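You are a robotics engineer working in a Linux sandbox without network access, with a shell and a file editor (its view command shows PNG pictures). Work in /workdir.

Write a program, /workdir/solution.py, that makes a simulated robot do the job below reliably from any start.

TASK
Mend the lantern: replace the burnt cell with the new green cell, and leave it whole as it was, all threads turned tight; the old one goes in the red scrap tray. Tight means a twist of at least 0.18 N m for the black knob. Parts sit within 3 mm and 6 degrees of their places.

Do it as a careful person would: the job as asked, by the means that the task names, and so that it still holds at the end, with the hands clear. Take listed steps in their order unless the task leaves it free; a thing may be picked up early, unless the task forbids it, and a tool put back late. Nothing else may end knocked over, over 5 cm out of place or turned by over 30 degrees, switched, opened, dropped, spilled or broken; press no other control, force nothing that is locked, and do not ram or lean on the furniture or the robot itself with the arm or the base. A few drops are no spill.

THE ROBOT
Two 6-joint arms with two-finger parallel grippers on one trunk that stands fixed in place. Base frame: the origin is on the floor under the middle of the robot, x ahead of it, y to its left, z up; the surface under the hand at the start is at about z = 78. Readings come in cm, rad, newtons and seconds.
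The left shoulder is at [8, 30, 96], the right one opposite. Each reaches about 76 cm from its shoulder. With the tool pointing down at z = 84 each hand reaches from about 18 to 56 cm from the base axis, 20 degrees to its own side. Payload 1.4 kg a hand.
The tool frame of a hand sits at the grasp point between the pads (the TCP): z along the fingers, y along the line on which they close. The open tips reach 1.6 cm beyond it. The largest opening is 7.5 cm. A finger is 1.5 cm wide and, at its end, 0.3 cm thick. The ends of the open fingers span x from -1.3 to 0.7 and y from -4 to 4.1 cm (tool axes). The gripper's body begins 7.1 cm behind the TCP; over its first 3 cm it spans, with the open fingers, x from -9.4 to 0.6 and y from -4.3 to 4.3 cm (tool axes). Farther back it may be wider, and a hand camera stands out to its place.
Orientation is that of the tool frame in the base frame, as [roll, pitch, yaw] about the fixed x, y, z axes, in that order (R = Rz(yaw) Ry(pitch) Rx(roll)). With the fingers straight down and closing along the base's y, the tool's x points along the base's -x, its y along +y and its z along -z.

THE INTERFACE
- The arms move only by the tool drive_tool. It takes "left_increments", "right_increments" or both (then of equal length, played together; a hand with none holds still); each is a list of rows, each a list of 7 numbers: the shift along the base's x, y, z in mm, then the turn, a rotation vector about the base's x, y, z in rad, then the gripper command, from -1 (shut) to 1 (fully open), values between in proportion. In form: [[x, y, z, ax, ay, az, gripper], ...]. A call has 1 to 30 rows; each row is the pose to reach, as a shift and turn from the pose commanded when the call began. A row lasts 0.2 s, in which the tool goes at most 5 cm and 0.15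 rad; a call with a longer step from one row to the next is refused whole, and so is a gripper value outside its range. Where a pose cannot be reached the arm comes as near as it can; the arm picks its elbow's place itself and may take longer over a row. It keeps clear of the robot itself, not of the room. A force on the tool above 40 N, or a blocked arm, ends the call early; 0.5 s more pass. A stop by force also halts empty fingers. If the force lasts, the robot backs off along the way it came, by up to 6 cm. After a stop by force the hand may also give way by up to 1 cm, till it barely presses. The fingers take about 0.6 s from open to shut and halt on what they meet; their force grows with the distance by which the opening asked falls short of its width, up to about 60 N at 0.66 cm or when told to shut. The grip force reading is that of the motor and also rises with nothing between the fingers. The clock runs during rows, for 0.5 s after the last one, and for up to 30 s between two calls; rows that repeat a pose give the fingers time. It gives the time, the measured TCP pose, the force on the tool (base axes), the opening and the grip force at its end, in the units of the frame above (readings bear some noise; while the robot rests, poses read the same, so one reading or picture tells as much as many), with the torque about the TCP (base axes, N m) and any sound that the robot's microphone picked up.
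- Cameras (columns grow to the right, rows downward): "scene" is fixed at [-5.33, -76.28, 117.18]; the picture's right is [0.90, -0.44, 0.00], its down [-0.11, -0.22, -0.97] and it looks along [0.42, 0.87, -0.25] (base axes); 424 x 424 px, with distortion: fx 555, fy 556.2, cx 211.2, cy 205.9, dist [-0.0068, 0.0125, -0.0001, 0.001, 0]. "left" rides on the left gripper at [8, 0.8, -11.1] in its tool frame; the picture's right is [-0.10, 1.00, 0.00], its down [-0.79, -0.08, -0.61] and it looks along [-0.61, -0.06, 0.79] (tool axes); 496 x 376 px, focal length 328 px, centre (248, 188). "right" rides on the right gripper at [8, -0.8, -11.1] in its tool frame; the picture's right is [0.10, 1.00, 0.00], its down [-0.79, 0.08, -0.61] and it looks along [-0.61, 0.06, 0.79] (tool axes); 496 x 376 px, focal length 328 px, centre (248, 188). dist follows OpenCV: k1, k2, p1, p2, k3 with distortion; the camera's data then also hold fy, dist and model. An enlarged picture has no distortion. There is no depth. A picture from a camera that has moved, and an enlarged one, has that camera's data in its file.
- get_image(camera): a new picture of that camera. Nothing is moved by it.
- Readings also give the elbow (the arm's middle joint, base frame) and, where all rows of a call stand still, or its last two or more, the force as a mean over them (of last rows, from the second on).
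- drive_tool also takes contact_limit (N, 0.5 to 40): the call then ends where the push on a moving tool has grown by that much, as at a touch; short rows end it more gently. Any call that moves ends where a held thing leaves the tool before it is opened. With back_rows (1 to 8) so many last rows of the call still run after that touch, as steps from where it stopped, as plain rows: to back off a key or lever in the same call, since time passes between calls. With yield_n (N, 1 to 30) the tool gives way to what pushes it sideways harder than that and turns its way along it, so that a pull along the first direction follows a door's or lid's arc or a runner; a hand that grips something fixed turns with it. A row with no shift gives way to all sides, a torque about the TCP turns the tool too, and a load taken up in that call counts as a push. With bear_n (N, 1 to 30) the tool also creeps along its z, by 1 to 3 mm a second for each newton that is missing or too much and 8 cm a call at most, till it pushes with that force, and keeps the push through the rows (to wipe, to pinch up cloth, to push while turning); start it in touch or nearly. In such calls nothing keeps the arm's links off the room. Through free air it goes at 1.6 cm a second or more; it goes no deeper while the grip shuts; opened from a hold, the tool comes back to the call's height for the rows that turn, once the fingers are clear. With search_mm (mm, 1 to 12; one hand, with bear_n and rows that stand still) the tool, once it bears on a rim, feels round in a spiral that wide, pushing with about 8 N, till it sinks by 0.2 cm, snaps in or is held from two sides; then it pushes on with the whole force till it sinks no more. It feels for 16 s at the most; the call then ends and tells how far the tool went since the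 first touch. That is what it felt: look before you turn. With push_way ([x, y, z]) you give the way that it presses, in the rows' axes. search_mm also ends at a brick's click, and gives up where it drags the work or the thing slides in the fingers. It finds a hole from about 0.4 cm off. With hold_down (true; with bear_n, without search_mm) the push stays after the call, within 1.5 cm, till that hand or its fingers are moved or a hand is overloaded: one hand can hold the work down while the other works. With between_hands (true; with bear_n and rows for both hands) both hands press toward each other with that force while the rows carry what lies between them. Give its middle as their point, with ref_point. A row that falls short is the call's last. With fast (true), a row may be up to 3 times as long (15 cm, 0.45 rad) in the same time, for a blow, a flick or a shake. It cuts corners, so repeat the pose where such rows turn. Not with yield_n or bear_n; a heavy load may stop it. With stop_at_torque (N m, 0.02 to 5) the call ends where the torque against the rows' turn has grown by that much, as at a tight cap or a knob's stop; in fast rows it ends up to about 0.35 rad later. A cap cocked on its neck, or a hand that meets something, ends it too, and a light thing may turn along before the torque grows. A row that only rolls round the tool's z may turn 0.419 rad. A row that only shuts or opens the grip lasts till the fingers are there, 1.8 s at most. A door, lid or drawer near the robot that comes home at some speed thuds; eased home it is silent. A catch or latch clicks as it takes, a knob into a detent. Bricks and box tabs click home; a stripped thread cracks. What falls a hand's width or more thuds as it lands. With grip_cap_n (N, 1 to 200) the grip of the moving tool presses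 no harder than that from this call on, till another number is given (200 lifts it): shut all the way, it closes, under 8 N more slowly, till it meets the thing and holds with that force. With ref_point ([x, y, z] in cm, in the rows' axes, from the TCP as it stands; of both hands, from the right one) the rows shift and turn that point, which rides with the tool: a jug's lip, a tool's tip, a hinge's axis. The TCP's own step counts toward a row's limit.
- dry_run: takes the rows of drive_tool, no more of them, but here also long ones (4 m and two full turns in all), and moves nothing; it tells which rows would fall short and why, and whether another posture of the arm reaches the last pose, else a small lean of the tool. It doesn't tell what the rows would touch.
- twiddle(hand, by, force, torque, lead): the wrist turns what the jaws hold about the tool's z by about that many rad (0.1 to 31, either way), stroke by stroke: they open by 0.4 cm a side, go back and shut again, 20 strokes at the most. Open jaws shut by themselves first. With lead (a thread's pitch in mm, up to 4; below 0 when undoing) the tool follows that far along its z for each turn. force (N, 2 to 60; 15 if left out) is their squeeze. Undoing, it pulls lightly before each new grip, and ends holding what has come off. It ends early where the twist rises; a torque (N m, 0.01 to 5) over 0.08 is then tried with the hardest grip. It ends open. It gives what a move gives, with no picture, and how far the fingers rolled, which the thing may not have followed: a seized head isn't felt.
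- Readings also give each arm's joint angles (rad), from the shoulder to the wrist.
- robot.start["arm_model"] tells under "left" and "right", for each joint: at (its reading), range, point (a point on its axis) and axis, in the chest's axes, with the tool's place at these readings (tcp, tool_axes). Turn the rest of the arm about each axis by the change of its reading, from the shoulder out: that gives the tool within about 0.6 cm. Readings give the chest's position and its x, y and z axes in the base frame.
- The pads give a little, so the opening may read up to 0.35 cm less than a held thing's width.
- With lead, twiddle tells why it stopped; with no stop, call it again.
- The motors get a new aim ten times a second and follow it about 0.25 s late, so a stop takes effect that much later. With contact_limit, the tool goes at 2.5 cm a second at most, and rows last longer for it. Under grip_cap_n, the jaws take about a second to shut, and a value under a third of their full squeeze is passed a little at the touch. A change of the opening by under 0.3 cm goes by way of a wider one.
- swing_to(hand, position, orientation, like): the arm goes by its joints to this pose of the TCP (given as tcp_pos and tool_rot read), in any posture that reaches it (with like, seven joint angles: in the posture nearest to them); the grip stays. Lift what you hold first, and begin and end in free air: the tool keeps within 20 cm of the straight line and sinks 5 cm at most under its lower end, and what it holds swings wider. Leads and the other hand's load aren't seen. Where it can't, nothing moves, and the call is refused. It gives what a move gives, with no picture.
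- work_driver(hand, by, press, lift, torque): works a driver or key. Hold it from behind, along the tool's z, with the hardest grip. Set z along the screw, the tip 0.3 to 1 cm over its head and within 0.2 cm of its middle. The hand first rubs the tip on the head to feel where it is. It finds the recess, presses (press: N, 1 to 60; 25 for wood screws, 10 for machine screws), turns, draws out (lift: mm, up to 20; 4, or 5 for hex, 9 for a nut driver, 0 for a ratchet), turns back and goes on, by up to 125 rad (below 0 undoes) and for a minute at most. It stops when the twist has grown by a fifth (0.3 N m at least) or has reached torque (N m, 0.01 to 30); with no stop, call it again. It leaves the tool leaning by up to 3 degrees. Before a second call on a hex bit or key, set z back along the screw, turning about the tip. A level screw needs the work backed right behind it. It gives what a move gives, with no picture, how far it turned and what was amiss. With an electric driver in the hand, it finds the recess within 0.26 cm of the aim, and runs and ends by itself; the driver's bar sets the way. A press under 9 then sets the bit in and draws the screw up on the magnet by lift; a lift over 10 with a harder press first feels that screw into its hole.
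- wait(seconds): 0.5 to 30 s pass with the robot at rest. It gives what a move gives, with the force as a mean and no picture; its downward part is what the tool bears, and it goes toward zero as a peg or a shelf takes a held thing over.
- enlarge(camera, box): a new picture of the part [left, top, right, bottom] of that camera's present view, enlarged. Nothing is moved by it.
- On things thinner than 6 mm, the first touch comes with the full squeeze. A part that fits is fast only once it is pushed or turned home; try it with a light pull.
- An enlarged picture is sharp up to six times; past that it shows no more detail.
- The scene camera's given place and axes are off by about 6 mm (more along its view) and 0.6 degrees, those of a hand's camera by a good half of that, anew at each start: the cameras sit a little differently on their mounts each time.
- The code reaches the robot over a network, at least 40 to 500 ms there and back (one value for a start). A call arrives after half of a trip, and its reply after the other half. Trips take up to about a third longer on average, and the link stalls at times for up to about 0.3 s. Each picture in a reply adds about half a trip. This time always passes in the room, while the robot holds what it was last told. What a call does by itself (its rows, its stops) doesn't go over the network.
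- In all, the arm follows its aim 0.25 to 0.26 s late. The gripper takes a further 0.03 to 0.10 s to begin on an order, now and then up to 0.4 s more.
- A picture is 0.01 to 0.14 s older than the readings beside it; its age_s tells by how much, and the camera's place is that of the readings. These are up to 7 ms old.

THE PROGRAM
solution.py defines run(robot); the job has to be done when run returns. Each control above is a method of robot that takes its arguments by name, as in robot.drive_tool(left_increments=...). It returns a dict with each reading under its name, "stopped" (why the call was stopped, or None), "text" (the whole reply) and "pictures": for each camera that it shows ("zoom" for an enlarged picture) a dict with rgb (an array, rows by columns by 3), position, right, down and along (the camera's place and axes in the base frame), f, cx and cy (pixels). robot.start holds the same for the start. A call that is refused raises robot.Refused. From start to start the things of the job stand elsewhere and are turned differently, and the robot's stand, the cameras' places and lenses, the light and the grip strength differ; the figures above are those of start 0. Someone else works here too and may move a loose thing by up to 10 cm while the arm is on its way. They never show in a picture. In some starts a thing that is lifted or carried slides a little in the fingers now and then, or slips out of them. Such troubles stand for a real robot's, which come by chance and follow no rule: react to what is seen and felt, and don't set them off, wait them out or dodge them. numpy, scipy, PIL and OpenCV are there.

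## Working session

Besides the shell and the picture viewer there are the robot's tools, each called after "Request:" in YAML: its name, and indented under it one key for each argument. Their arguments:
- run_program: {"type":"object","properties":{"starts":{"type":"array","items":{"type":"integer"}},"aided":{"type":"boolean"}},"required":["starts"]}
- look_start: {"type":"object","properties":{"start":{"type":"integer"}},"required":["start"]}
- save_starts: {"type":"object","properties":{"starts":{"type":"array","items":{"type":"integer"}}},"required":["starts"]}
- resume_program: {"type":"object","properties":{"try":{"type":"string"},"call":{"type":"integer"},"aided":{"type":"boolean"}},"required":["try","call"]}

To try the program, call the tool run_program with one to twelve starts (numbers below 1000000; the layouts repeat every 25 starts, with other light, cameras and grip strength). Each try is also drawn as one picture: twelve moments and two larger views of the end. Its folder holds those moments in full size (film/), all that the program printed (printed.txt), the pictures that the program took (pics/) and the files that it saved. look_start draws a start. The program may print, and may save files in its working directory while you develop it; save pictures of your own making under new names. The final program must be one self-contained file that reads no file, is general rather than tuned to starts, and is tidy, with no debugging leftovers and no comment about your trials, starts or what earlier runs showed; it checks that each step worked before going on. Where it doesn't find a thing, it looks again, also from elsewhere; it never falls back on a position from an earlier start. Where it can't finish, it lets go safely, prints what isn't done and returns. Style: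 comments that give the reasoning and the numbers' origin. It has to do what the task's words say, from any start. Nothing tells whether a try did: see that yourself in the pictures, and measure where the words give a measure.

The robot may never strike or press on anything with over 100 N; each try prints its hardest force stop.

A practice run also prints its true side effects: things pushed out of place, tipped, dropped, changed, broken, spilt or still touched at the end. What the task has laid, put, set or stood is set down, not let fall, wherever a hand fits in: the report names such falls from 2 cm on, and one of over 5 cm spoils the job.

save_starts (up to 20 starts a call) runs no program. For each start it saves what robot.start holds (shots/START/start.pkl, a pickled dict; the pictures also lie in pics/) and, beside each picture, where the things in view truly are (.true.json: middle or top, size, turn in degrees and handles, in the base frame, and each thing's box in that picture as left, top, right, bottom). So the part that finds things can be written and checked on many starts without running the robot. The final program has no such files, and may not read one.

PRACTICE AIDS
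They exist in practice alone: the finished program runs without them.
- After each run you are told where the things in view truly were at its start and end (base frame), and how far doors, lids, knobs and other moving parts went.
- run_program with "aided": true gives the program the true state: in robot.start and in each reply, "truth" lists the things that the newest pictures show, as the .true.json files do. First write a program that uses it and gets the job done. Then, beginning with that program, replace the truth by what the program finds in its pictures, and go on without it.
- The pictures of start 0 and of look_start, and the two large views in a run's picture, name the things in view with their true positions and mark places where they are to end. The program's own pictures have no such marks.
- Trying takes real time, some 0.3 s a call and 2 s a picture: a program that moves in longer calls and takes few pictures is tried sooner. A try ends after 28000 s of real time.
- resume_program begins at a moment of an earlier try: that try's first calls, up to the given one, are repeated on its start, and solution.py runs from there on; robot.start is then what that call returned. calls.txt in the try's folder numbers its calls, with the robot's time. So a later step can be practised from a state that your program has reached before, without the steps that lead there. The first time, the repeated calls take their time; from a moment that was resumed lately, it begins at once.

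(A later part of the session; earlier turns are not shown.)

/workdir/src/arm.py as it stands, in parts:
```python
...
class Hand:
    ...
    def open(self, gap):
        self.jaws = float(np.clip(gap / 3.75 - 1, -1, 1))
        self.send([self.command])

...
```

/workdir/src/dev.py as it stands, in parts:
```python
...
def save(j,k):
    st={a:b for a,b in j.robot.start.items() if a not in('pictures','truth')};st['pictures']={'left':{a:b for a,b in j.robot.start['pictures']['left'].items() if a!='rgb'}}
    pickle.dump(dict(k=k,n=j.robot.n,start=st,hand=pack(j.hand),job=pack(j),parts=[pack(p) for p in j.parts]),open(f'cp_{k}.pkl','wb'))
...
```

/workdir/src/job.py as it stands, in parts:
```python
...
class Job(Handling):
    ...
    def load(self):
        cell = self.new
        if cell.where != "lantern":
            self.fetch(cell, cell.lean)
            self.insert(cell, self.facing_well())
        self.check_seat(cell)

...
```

```bash
cd /workdir; cat src/dev.py build.py ed.py; cat sim2.py; cat ov.sh st.sh cv.sh nv.sh
```

```text
from job import *
import pickle, time, traceback
np.set_printoptions(precision=2,suppress=True,linewidth=220)
J=[None];LAST={}
def note(*a):
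    with open('notes.txt','a') as f: print(*a,file=f)
def plain(v): return (v.p,v.R) if isinstance(v,Pose) else v
def dump(**d):
    with open('log.pkl','ab') as f: pickle.dump({k:plain(v) for k,v in d.items()},f)
SHORT={'black knob':'K','lantern body':'B','lantern hat':'H','lantern globe':'G','light tower':'T','green cell':'gc','burnt cell':'bc','red scrap tray':'tray'}
def tru(*names):
    ts=[t for t in LAST.get('truth') or [] if t['name'] in SHORT and 'centre' in t and (not names or SHORT[t['name']] in names)]
    return ' | '.join(f"{SHORT[t['name']]} {' '.join('%g'%x for x in t['centre'])} y{t.get('yaw',0):g}"+(f" t{t['tilt']}" if t.get('tilt') else '') for t in ts)
class Spy:
    def __init__(s,robot): s.r=robot;s.start=robot.start;s.Refused=robot.Refused;s.n=0
    def __getattr__(s,name):
        def call(**kw):
            r=getattr(s.r,name)(**kw);s.n+=1
            if name!='drive_tool': LAST['truth']=r.get('truth');LAST['n']=s.n
            else:
                extra=[x for x in r['text'].split('\n') if x and not x.startswith(('left_','right_','chest','t:','left joints','right joints'))]
                if extra or r['stopped']: note('   !!',s.n,r['stopped'],extra)
            return r
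        return call
def wrap_method(cls,name,before=None,after=None):
    f=getattr(cls,name)
    def g(self,*a,**k):
        if before: before(self,*a,**k)
        r=f(self,*a,**k)
        if after: after(self,r,*a,**k)
        return r
    setattr(cls,name,g)
def hook():
    def after_follow(h,r,goals,press=0,**k):
        T=h.tool();g=goals[-1];e=T.p-g.p;a=ahead(g)
        note('      mv',h.robot.n,'t',h.reply['t'],'tip',T(TIP)-UP*BOARD_Z,'err',np.array([e@a,e@np.cross(UP,a),e[2]]),np.degrees(rotvec(T.R@g.R.T)).round(1),'P',press,'F',np.array(h.reply[h.side+'_wrist_force']).round(0),'Tz',h.twist,'gap',h.gap)
    wrap_method(Hand,'follow',after=after_follow)
    def after_look(h,v,*a,**k):
        j=J[0];v.n=LAST['n']
        dump(kind='look',side=h.side,n=v.n,r={k:x for k,x in h.reply.items() if k not in('pictures','arm_model')},tool=h.tool(),pose=v.pose,errors=h.errors.copy(),truth=LAST['truth'])
    wrap_method(Hand,'look',after=after_look)
    wrap_method(Hand,'shut',after=lambda h,r,f:note('    shut',f,h.gap,h.reply['left_grip_force']))
    def after_fit(v,r,thing,others,spread,aside=None):
        p=r[0];m=UP*thing.height/2
        note('    fit',getattr(v,'n',0),thing.name,'sp',spread[0],'share %.2f'%r[1],'foot',p.p-UP*BOARD_Z,'tilt',np.degrees(p.axis[:2]).round(1),'moved',p(m)-thing.pose(m))
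        dump(kind='fit',n=getattr(v,'n',0),name=thing.name,cones=[tuple(c) for c in thing.cones],prior=thing.pose,found=p,share=r[1],view=v.pose,spread=spread,aside=aside,others=[(o.name,[tuple(c) for c in o.cones],plain(o.pose)) for o in others])
    wrap_method(View,'fit',after=after_fit)
    def state(j,r,*a,**k):
        rel=j.body.inv()(j.pose(j.held).p) if j.held else ''
        note('   = rel',rel,'head %.0f'%heading(j.body.R[:,0]),'||',tru())
    wrap_method(Bench,'see_lantern',after=state);wrap_method(Bench,'see_part',after=lambda j,r,p,d:p.where!='lantern' and state(j,r))
    wrap_method(Bench,'see_held',after=lambda j,r,*a:note('   = held',j.in_hand.p,'pitch %.1f'%(angle(j.in_hand.axis,-UP)-j.lean),'||',tru()))
    def fmt(x): return x.name if isinstance(x,Thing) else ('%.1f'%x if isinstance(x,float) else '' if isinstance(x,(View,Pose,tuple)) else x)
    for n in 'find take lift lower let_go set_down park fetch line_up insert straddle regrip shift_lantern recover'.split():
        wrap_method(Job,n,before=lambda j,*a,n=n,**k:note('  >',n,*map(fmt,a)))
    for n in 'see_button see_wells see_tray seat_miss knob_comes_off way_in tray_place ground_is tray_holds_cell'.split():
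        wrap_method(Job,n,after=lambda j,r,*a,n=n,**k:note('  <',n,r,*map(fmt,a),'rise %.0f'%j.undone))
    wrap_method(Job,'plan_strokes',after=lambda j,r:note('  < span',j.span,j.knob.lean,np.degrees(j.hand.errors[:8]),j.hand.errors[8],j.hand.errors[11:14]))
    wrap_method(Job,'plan',after=lambda j,r,g:(r[1]<-.3) and note('  < TIGHT WAY',r[1],len(r[0])))
    wrap_method(Hand,'find_command',after=lambda h,r:note('  < find_command'))
    f=Trouble.__init__
    def init(s,*a): f(s,*a);note(' ## TROUBLE',*a)
    Trouble.__init__=init
    def attempt(j,step,f=Job.attempt):
        k=j.done=getattr(j,'done',-1)+1
        if not(RESUME and k<RESUME['k']): note('STEP',k,step.__name__ if 'lambda' not in step.__name__ else j.steps()[k][0],'call',j.robot.n,'t',j.hand.reply['t'],'real %.0f'%(time.time()-T0))
        if RESUME and k<RESUME['k']: return
        save(j,k);f(j,step)
    Job.attempt=attempt
    wrap_method(Job,'__init__',after=lambda j,r,robot:(J.__setitem__(0,j),RESUME and restore(j)))
def pack(o):
    return {k:('P',v.p,v.R) if isinstance(v,Pose) else ('N',v.name) if isinstance(v,Part) else ('V',v) for k,v in o.__dict__.items() if k not in('robot','hand','chain','wide','reply','cones','parts','done','mouth','grip','width','force')}
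def save(j,k):
    st={a:b for a,b in j.robot.start.items() if a not in('pictures','truth')};st['pictures']={'left':{a:b for a,b in j.robot.start['pictures']['left'].items() if a!='rgb'}}
    pickle.dump(dict(k=k,n=j.robot.n,start=st,hand=pack(j.hand),job=pack(j),parts=[pack(p) for p in j.parts]),open(f'cp_{k}.pkl','wb'))
def restore(j):
    P={p.name:p for p in j.parts};j.robot.n=RESUME['n']
    for o,d in[(j.hand,RESUME['hand']),(j,RESUME['job'])]+list(zip(j.parts,RESUME['parts'])):
        for k,v in d.items(): setattr(o,k,Pose(*v[1:]) if v[0]=='P' else P[v[1]] if v[0]=='N' else v[1])
RESUME=None
T0=time.time();run0=run
def run(robot):
    hook()
    spy=Spy(robot)
    if RESUME: spy.start=RESUME['start'];spy.start['pictures']['left']['rgb']=np.zeros((376,496,3),np.uint8)
    try: run0(spy)
    except Exception:
        note(traceback.format_exc());print(traceback.format_exc()[-600:])
    note('END t',J[0].hand.reply['t'],'real %.0f'%(time.time()-T0))
import sys,re
out=''
cp=[a for a in sys.argv[1:] if a.endswith('.pkl')]
for f in [a for a in sys.argv[1:] if a not in cp]:
    s=open('src/'+f+'.py').read()
    s=re.sub(r'^from (geo|vis0|vision|arm|devlog|parts|job) import \*\n','',s,flags=re.M)
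    out+=s.strip('\n')+'\n\n\n'
if cp:
    import pickle;print('resume at call',pickle.load(open(cp[0],'rb'))['n']);out=out.replace('RESUME=None','RESUME=pickle.loads(%r)'%open(cp[0],'rb').read())
open('solution.py','w').write(out.rstrip('\n')+'\n')
class Ed:
    def __init__(s,f): s.f='/workdir/src/'+f+'.py';s.s=open(s.f).read()
    def __call__(s,a,b):
        assert s.s.count(a)==1,(s.s.count(a),a)
        s.s=s.s.replace(a,b);open(s.f,'w').write(s.s)
    def method(s,name,text):
        """replace a whole method"""
        import re
        m=list(re.finditer(r'^    def '+name+r'\(.*?(?=^    def |^    # [A-Z]|^    @|^\S|\Z)',s.s,re.S|re.M));assert len(m)==1,(name,len(m))
        m=m[0];old=m.group(0);tail=old[len(old.rstrip('\n')):]
        s.s=s.s[:m.start()]+(text.strip('\n')+tail if text else '')+s.s[m.end():];open(s.f,'w').write(s.s)
"""stand-in with flat rendering and crude contact; only for catching logic errors"""
import sys,os,pickle,json,time,runpy
sys.path.insert(0,'/workdir/src')
from arm import *
class Sim:
    class Refused(Exception):pass
    def __init__(s,st):
        s.start=pickle.load(open(f'/workdir/shots/{st}/start.pkl','rb'));rng=np.random.default_rng(st)
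        tr={t['name']:t for c in('left','right','scene') for t in json.load(open(f'/workdir/shots/{st}/pics/000_{c}.true.json'))['things'] if 'centre' in t}
        s.H={k:Hand(None,k,s.start) for k in('left','right')};h=s.h=s.H['left'];h.errors[:11]+=rng.normal(size=11)*ERROR_SPREAD[:11]*.6
        s.cmd={k:x.read for k,x in s.H.items()}
        s.r={k:v for k,v in s.start.items() if k not in('pictures','arm_model')};s.r['text']='';s.r['stopped']=None
        L=np.array(tr['lantern body']['centre']);s.L0=L;s.tray=np.array(tr['red scrap tray']['centre']) if 'red scrap tray' in tr else L+[-1,-28.5,0]
        B=Pose(at(L,78.8),turn(180));c=tr['green cell']['centre'] if 'green cell' in tr else L+[-8,-10,0]
        s.P={'B':B,'T':B.raised(4.8),'H':B.raised(11.5),'K':B.raised(13.8),'bc':B@Pose([0,1.45,.45]),'g':B@Pose([0,-1.45,.45]),'gc':Pose(at(c,78.8))}
        s.C={'B':BODY+ROD,'T':TOWER,'H':HAT,'K':KNOB,'bc':ANY_CELL,'g':GREEN_CELL,'gc':GREEN_CELL}
        s.held=None;s.turns=0.;s.gap=7.5;s.tw=0;s.on=True
    def stack(s): return [k for k,p in s.P.items() if np.linalg.norm((p.p-s.P['B'].p)[:2])<2 and p.p[2]<94]
    def floor(s,k,p):
        d=(p.p-s.P['B'].p)[:2];r=np.linalg.norm(d)
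        if k=='B' or r>3.6: return 78.8+.4*(np.abs(p.p-s.tray)[:2]<5).all()
        if k in('bc','gc'):
            ok=np.linalg.norm(s.P['B'].inv()(p.p)[:2]-[0,1.45])<.25 or s.P[k].p[2]<83.4;return 78.8+(.45 if ok else 5)
        seat,mouth={'T':(4.8,12.4),'H':(11.5,14.8),'K':(14.4,14.8)}[k]
        return 78.8+(seat if r<.22 or s.P[k].p[2]<78.8+mouth-.15 else mouth)
    def row(s,side,goal,g):
        h=s.H[side];aim=h.chain.inverse(goal,h.q)[0];q=np.clip(h.q,aim-FRICTION,aim+FRICTION);T0=h.tool()
        h.slack=np.clip(h.slack+h.q-q,-PLAY,PLAY);h.q=q
        if side=='right': return
        T=h.tool();k=s.held
        if k:
            p=T@s.grip;whole=k=='B' or (k=='K' and s.on)
            if k=='K' and p.p[2]<93.35 and 'K' in s.stack():
                d=wrap(heading(T.R[:,1])-heading(T0.R[:,1]))/360
                if s.P['B'].p[2]<79.1: s.turns=min(s.turns+d,6.3);s.on=s.turns<5.8;s.tw=-np.sign(d)*(.13+max(0,.02-s.turns)*360*.0125) if abs(d)>1e-4 else s.tw
            whole=k=='B' or (k=='K' and s.on)
            f=(78.8+(0 if k=='B' else 13.8+max(0,s.turns)*.1)) if whole else s.floor(k,p)
            if p.p[2]<f:
                want=T.shifted(UP*(f-p.p[2]))
                if k=='K' and 'K' in s.stack() and f<93.35: want=T0.turned(turn(heading(T.R[:,1])-heading(T0.R[:,1])),s.P[k].p).shifted(UP*(f-s.P[k].p[2]))
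                h.q=h.motors(want,h.q)[0]-h.slack;T=h.tool();p=T@s.grip
            if whole:
                up=p.p[2]-f>.3
                if up or s.P['B'].p[2]>78.85:
                    M=Pose(p.p,turn(heading(p.R[:,0])))@Pose(s.P[k].p,turn(heading(s.P[k].R[:,0]))).inv()
                    for n in s.stack():
                        if n!=k: s.P[n]=M@s.P[n]
                    dz=78.8+max(0,p.p[2]-f)-s.P['B'].p[2]
                    for n in s.stack():
                        if n!=k: s.P[n]=s.P[n].shifted(UP*dz)
                if k=='K' or up or s.P['B'].p[2]>78.85: s.P[k]=Pose(p.p,turn(heading(p.R[:,0])))
            else: s.P[k]=p
        want=(g+1)*3.75
        if k and want>s.gap+.3:
            p=s.P[k];s.held=None
            if k=='B' or (k=='K' and s.on):
                dz=78.8-s.P['B'].p[2]
                for n in s.stack(): s.P[n]=s.P[n].shifted(UP*dz)
            else:
                f=s.floor(k,p);s.P[k]=Pose(at(p.p,f))
                if p.p[2]-f>.5: print('DROP',k,p.p[2]-f)
            if k in'THK' and k in s.stack(): s.P[k]=Pose(at(s.P['B'].p,s.P[k].p[2]))
        if not s.held:
            s.gap=want;tip=T(TIP);best=0
            if want<.1:
                for n,p in s.P.items():
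                    z=tip[2]-p.p[2];w,lo,hi={'B':(.6,9,13),'T':(6,0,2.5),'H':(2.4,1,2),'K':(2.8,-.5,1.1)}.get(n,(1.8,3,6))
                    if np.linalg.norm((tip-p.p)[:2])<1.1 and lo<z<hi and w>best: best,s.held=w,n
                if s.held:
                    n=s.held;s.gap=best-.1;s.grip=T.inv()@s.P[n];print('grip',n,s.grip.p.round(2)) if abs(s.grip.p[1])>.25 else 0
    def drive_tool(s,**kw):
        s.r=dict(s.r,stopped=None)
        for side in('left','right'):
            rows=kw.get(side+'_increments')
            if not rows: continue
            a=np.array([[0]*7]+rows);k=3 if kw.get('fast') else 1
            assert len(rows)<=30 and np.linalg.norm(np.diff(a[:,:3],axis=0),axis=1).max()<=50*k
            Rs=Rotation.from_rotvec(a[:,3:6]);assert (Rs[1:]*Rs[:-1].inv()).magnitude().max()<=.15*k
            o=s.cmd[side];h=s.H[side]
            for r in a[1:]:
                s.cmd[side]=Pose(o.p+r[:3]/10,rot(r[3:6])@o.R);s.row(side,s.cmd[side],r[6]);s.r['t']=round(s.r['t']+.2,1)
                if 'stop_at_torque' in kw and s.tw>.13+kw['stop_at_torque']: s.r['stopped']='torque';s.cmd[side]=h.chain.forward(h.q)[0];break
            T=h.read=h.chain.forward(h.q)[0];s.r['t']=round(s.r['t']+.9,1)
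            s.r.update({side+'_tcp_pos':T.p,side+'_tool_rot':Rotation.from_matrix(T.R).as_euler('xyz'),side+'_joint angles':np.insert(h.q,2,0)})
        s.r['left_finger_gap']=s.gap;s.r['left_ft_torque']=[0,0,round(s.tw,2) if s.held=='K' else 0]
        return s.r
    def render(s,box):
        h=s.h;w=h.wide;T=h.tool();cam=T@h.bracket;k=w.w/(box[2]-box[0]);f=w.f[0]*k;c=(w.centre+.5-box[:2])*k
        pr=lambda X:(lambda x:x[:,:2]/np.maximum(x[:,2:],.3)*f+c-.5)((np.asarray(X)-cam.p)@cam.R)
        im=np.zeros((w.h,w.w,3),np.uint8)+np.uint8([50,45,40])
        def poly(X,col):
            X=np.array(X,float);X=X[(X-cam.p)@cam.axis>1]
            if len(X)>2: cv2.fillConvexPoly(im,cv2.convexHull((np.clip(pr(X),-4000,4000)*16).round().astype(np.int32)),col,cv2.LINE_AA,4)
        poly([(s.L0[0]-1+x,s.L0[1]+y,78.8) for x in np.linspace(-12,12,13) for y in np.linspace(-38,38,39)],(140,143,146))
        items=[(s.tray,[(s.tray[0]+x,s.tray[1]+y,z) for x in(-6.5,6.5) for y in(-6,6) for z in(78.8,82.3)],(150,30,25),0)]
        a=np.linspace(0,2*np.pi,60);ring=np.c_[np.cos(a),np.sin(a),0*a]
        for n,p in s.P.items():
            for cn in s.C[n]:
                col={'K':(28,28,30),'bc':(45,35,28)}.get(n) or ((175,178,175) if cn.look is None else (90,90,90) if cn.look=='any' else (70,170,90) if n in('g','gc') else (35,100,58))
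                z0=cn.z0
                if n in('g','bc','gc') and n in s.stack() and p.p[2]<s.P['B'].p[2]+4.7: z0=max(z0,s.P['B'].p[2]+4.7-p.p[2])
                if n in('g','bc') and 'T' in s.stack() and s.P['T'].p[2]<s.P['B'].p[2]+6: continue
                top=p(UP*cn.z1)[2]
                segs=[(z0,cn.z1)] if cn.r0!=.3 and cn.r0!=.275 else [(z,min(z+.5,cn.z1)) for z in np.arange(z0,cn.z1,.5)]
                for z0,z1 in segs: items.append((p.p,p(np.vstack([ring*(cn.r0-.02)+UP*z0,ring*(cn.r1-.02)+UP*z1])),col,p(UP*z0)[2]+(2.3 if n in('g','bc','gc') and np.linalg.norm((p.p-cam.p)[:2])<np.linalg.norm((s.P['B'].p-cam.p)[:2])-.7 else 0)))
        B=s.P['B']
        if (cam.p-B(BUTTON))@B.R[:,0]>0: items.append((B.p,B(BUTTON+.55*ring[:,[2,0,1]]),(30,30,30),B.p[2]+1))
        items.sort(key=lambda i:(-round(np.linalg.norm(((B.p if np.linalg.norm((i[0]-B.p)[:2])<2 else i[0])-cam.p)[:2]),1),i[3]))
        items.sort(key=lambda i:i[2]!=(150,30,25))
        for _,X,col,_ in items: poly(X,col)
        for sg in(-1,1): poly(T((np.vstack([FINGER,[(.6,3,-6),(-6,0,-6)]])+[0,s.gap/2,0])*[1,sg,1]),(40,40,42))
        im=np.clip(im+np.random.normal(0,1.5,im.shape),0,255).astype(np.uint8);rd=h.read@h.bracket
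        if os.environ.get('PICS'): s.k=getattr(s,'k',0)+1;cv2.imwrite('p%03d.png'%s.k,im[...,::-1])
        return dict(rgb=im,position=rd.p,right=rd.R[:,0],down=rd.R[:,1],along=rd.R[:,2],f=f,cx=c[0],cy=c[1])
    def truth(s):
        N={'K':'black knob','B':'lantern body','H':'lantern hat','T':'light tower','gc':'green cell','bc':'burnt cell'}
        return [dict(name=n,centre=s.P[k].p.round(1).tolist(),yaw=round(heading(s.P[k].R[:,0]))) for k,n in N.items()]
    def get_image(s,camera): return dict(pictures={camera:s.render(np.array([0,0,496,376]))},truth=s.truth())
    def enlarge(s,camera,box):
        assert box[0]>=0 and box[1]>=0 and box[2]<=496 and box[3]<=376
        return dict(pictures=dict(zoom=s.render(np.array(box))),truth=s.truth())
if __name__=='__main__':
    d='/tmp/sim'+sys.argv[1];os.makedirs(d,exist_ok=True);os.chdir(d);os.system('rm -f *');t=time.time()
    m=Sim(int(sys.argv[1]));runpy.run_path(sys.argv[2] if len(sys.argv)>2 else "/workdir/solution.py")['run'](m);print('t',m.r['t'],'cpu',round(time.time()-t),'turns',round(m.turns,2),m.truth())
# overview of a run
grep -v 'None ..stops so far' $1/notes.txt | grep -E 'STEP|TROUBLE|END|!!|^  > (line_up|shift|find|recover|park)|^  < (see_|knob_c)' | sed 's/ rise .*//; s/ call / c/; s/^STEP \([0-9]*\).* c\([0-9]*\) t \([0-9]*\).*/\n[\1] c\2 t\3/' | cut -c1-${2:-90} | sh nv.sh | tr '\n' ';' | sed 's/;;/\n/g; s/; /;/g'; echo
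# st.sh run k : notes of one step
awk -v k="$2" '/^STEP/{on=($2==k)} on' runs/$1/notes.txt | grep -v 'None ..stops so far'
# compact: drop far things from truth
sed 's/ | tray [^|]*//; s/ | G [^|]*//; s/ sp [0-9.]* share/ /; s/ F \[[^]]*\] Tz/ Tz/; s/ gap [0-9.]*$//; s/ t [0-9.]* tip/ tip/' | sh /workdir/nv.sh
# nv.sh notes-file : compact view
sed 's/  */ /g; s/\[ /[/g; s/ \]/]/g; s/\.0\b//g; s/\b0\././g' "$@"
```

```bash
cd /workdir; cp -r src src_017; grep -h '!!' runs/017_start*/notes.txt | grep -v 'None ..stops so far' | cut -c1-420 | head -12; ls runs/017_start30 runs/017_start30/pics | head -30; python3 - <<'E'
import json,numpy as np
for st in range(25):
    tr={t['name']:t for c in('left','right','scene') for t in json.load(open(f'/workdir/shots/{st}/pics/000_{c}.true.json'))['things'] if 'centre' in t}
    L=np.array(tr['lantern body']['centre'][:2])
    print(st,L,'d %.0f'%np.hypot(*(L-[6,30])),{k[:10]:(np.array(t['centre'][:2])-L).round(0).tolist() for k,t in tr.items() if np.hypot(*(np.array(t['centre'][:2])-L))>2 and 'leaf' not in k})
E
```

```text
   !! 635 stopped in row 5 (left hand): the arm was blocked; the commanded pose is now the measured one ['stops so far: 1', 'stopped in row 5 (left hand): the arm was blocked; the commanded pose is now the measured one']
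   !! 164 stopped in row 8 (left hand): the held thing left the tool; the commanded pose is now the measured one ['stopped in row 8 (left hand): the held thing left the tool; the commanded pose is now the measured one']
   !! 141 None ["left hand out of reach, approached as far as the arm can: row 1 (row 1: the arm can't take that pose from this posture; short by 0.0 cm and 0.052 rad)"]
runs/017_start30:
calls.txt
cp_0.pkl
cp_1.pkl
cp_10.pkl
cp_11.pkl
cp_12.pkl
cp_2.pkl
cp_3.pkl
cp_4.pkl
cp_5.pkl
cp_6.pkl
cp_7.pkl
cp_8.pkl
cp_9.pkl
film
film.png
log.pkl
notes.txt
pics
printed.txt
solution.py

runs/017_start30/pics:
000_left.json
000_left.png
000_right.json
000_right.png
000_scene.json
000_scene.png
0 [43.5 15. ] d 40 {'green cell': [-12.0, -15.0], 'battery le': [0.0, -62.0], 'red scrap ': [-1.0, -28.0], 'driver boa': [-2.0, -63.0], 'battery': [7.0, -63.0]}
1 [43.5 25. ] d 38 {'green cell': [-8.0, 4.0], 'battery le': [-8.0, -67.0], 'driver boa': [-8.0, -65.0], 'battery': [7.0, -63.0]}
2 [48.5 20. ] d 44 {'green cell': [-3.0, -10.0], 'battery': [7.0, -63.0], 'battery le': [0.0, -62.0], 'driver boa': [-8.0, -65.0]}
3 [38.5 20. ] d 34 {'green cell': [3.0, -7.0], 'battery le': [0.0, -62.0], 'battery': [11.0, -63.0], 'driver boa': [14.0, -65.0]}
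4 [48.5 15. ] d 45 {'green cell': [-10.0, 1.0], 'battery le': [0.0, -62.0], 'battery': [7.0, -63.0], 'driver boa': [-2.0, -63.0]}
5 [48.5  5. ] d 49 {'green cell': [3.0, -19.0], 'red scrap ': [-1.0, -28.0], 'battery': [0.0, -65.0], 'driver boa': [14.0, -65.0], 'green pres': [26.0, -34.0], 'thin nylon': [27.0, -43.0], 'battery tr': [3.0, -70.0]}
6 [43.5 25. ] d 38 {'green cell': [8.0, -9.0], 'battery le': [-8.0, -67.0], 'driver boa': [-8.0, -65.0], 'battery': [7.0, -63.0]}
7 [43.5 25. ] d 38 {'green cell': [-3.0, 10.0], 'battery le': [0.0, -62.0], 'driver boa': [-8.0, -65.0], 'battery': [7.0, -63.0]}
8 [43.5 20. ] d 39 {'green cell': [-5.0, -18.0], 'battery le': [0.0, -62.0], 'driver boa': [-8.0, -65.0], 'battery': [7.0, -63.0]}
9 [48.5 15. ] d 45 {'green cell': [8.0, -12.0], 'battery le': [0.0, -62.0], 'red scrap ': [-1.0, -28.0], 'battery': [0.0, -65.0], 'driver boa': [-8.0, -65.0]}
10 [43.5 25. ] d 38 {'green cell': [8.0, -2.0], 'battery le': [-8.0, -67.0], 'driver boa': [-8.0, -65.0], 'battery': [7.0, -63.0]}
11 [48.5 10. ] d 47 {'green cell': [-8.0, -14.0], 'red scrap ': [4.0, -23.0], 'battery': [11.0, -63.0], 'battery tr': [3.0, -70.0], 'driver boa': [14.0, -65.0]}
12 [43.5 25. ] d 38 {'green cell': [6.0, -12.0], 'battery le': [0.0, -62.0], 'driver boa': [4.0, -65.0], 'battery': [7.0, -63.0]}
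13 [38.5 10. ] d 38 {'green cell': [-12.0, -8.0], 'red scrap ': [5.0, -19.0], 'battery': [-10.0, -63.0], 'green pres': [26.0, -34.0], 'thin nylon': [27.0, -43.0], 'battery tr': [3.0, -70.0]}
14 [48.5 20. ] d 44 {'green cell': [-6.0, -14.0], 'battery': [0.0, -65.0], 'battery le': [0.0, -62.0], 'driver boa': [4.0, -65.0], 'red scrap ': [-1.0, -28.0]}
15 [48.5 20. ] d 44 {'green cell': [-6.0, -3.0], 'battery': [7.0, -63.0], 'battery le': [0.0, -62.0], 'driver boa': [4.0, -65.0]}
16 [43.5  5. ] d 45 {'green cell': [-8.0, -20.0], 'red scrap ': [-1.0, -28.0], 'battery': [11.0, -63.0], 'thin nylon': [27.0, -43.0], 'battery tr': [3.0, -70.0], 'empty hous': [35.0, 40.0], 'press ram': [34.0, -45.0]}
17 [38.5 20. ] d 34 {'green cell': [10.0, -2.0], 'battery le': [-2.0, -61.0], 'battery': [11.0, -63.0], 'driver boa': [4.0, -65.0]}
18 [48.5 20. ] d 44 {'green cell': [4.0, 10.0], 'battery': [11.0, -63.0], 'battery le': [-2.0, -61.0], 'driver boa': [4.0, -65.0], 'battery tr': [3.0, -70.0]}
19 [48.5 15. ] d 45 {'green cell': [0.0, 7.0], 'battery le': [0.0, -62.0], 'battery': [7.0, -63.0], 'driver boa': [-2.0, -63.0]}
20 [48.5 10. ] d 47 {'green cell': [7.0, -17.0], 'red scrap ': [-1.0, -28.0], 'battery': [11.0, -63.0], 'driver boa': [-8.0, -65.0], 'battery tr': [3.0, -70.0]}
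21 [43.5 10. ] d 42 {'green cell': [-5.0, -10.0], 'red scrap ': [-8.0, -22.0], 'driver boa': [4.0, -65.0], 'battery': [11.0, -63.0], 'thin nylon': [27.0, -43.0]}
22 [48.5 15. ] d 45 {'green cell': [4.0, -8.0], 'battery le': [0.0, -62.0], 'red scrap ': [-1.0, -28.0], 'battery': [0.0, -65.0], 'driver boa': [-2.0, -63.0]}
23 [48.5 15. ] d 45 {'green cell': [4.0, -7.0], 'battery le': [0.0, -62.0], 'battery': [0.0, -65.0], 'driver boa': [-8.0, -65.0]}
24 [48.5 10. ] d 47 {'green cell': [7.0, -18.0], 'red scrap ': [-1.0, -28.0], 'battery': [11.0, -63.0], 'driver boa': [14.0, -65.0], 'battery tr': [3.0, -70.0]}
```

```bash
cd /workdir; python3 - <<'E'
from PIL import Image
import glob
a=[Image.open(f'shots/{s}/pics/000_scene.png').convert('RGB').resize((560,560)) for s in (4,20)]
fs=sorted(glob.glob('runs/017_start36/pics/*left.png'))
b=[Image.open(f).convert('RGB') for f in fs[9:13]]
m=Image.new('RGB',(1120+0,560+2*376))
m.paste(a[0],(0,0));m.paste(a[1],(560,0))
for i,x in enumerate(b): m.paste(x,((i%2)*560,560+(i//2)*376))
m.save('m.png')
E
```

```text
(no output)
```

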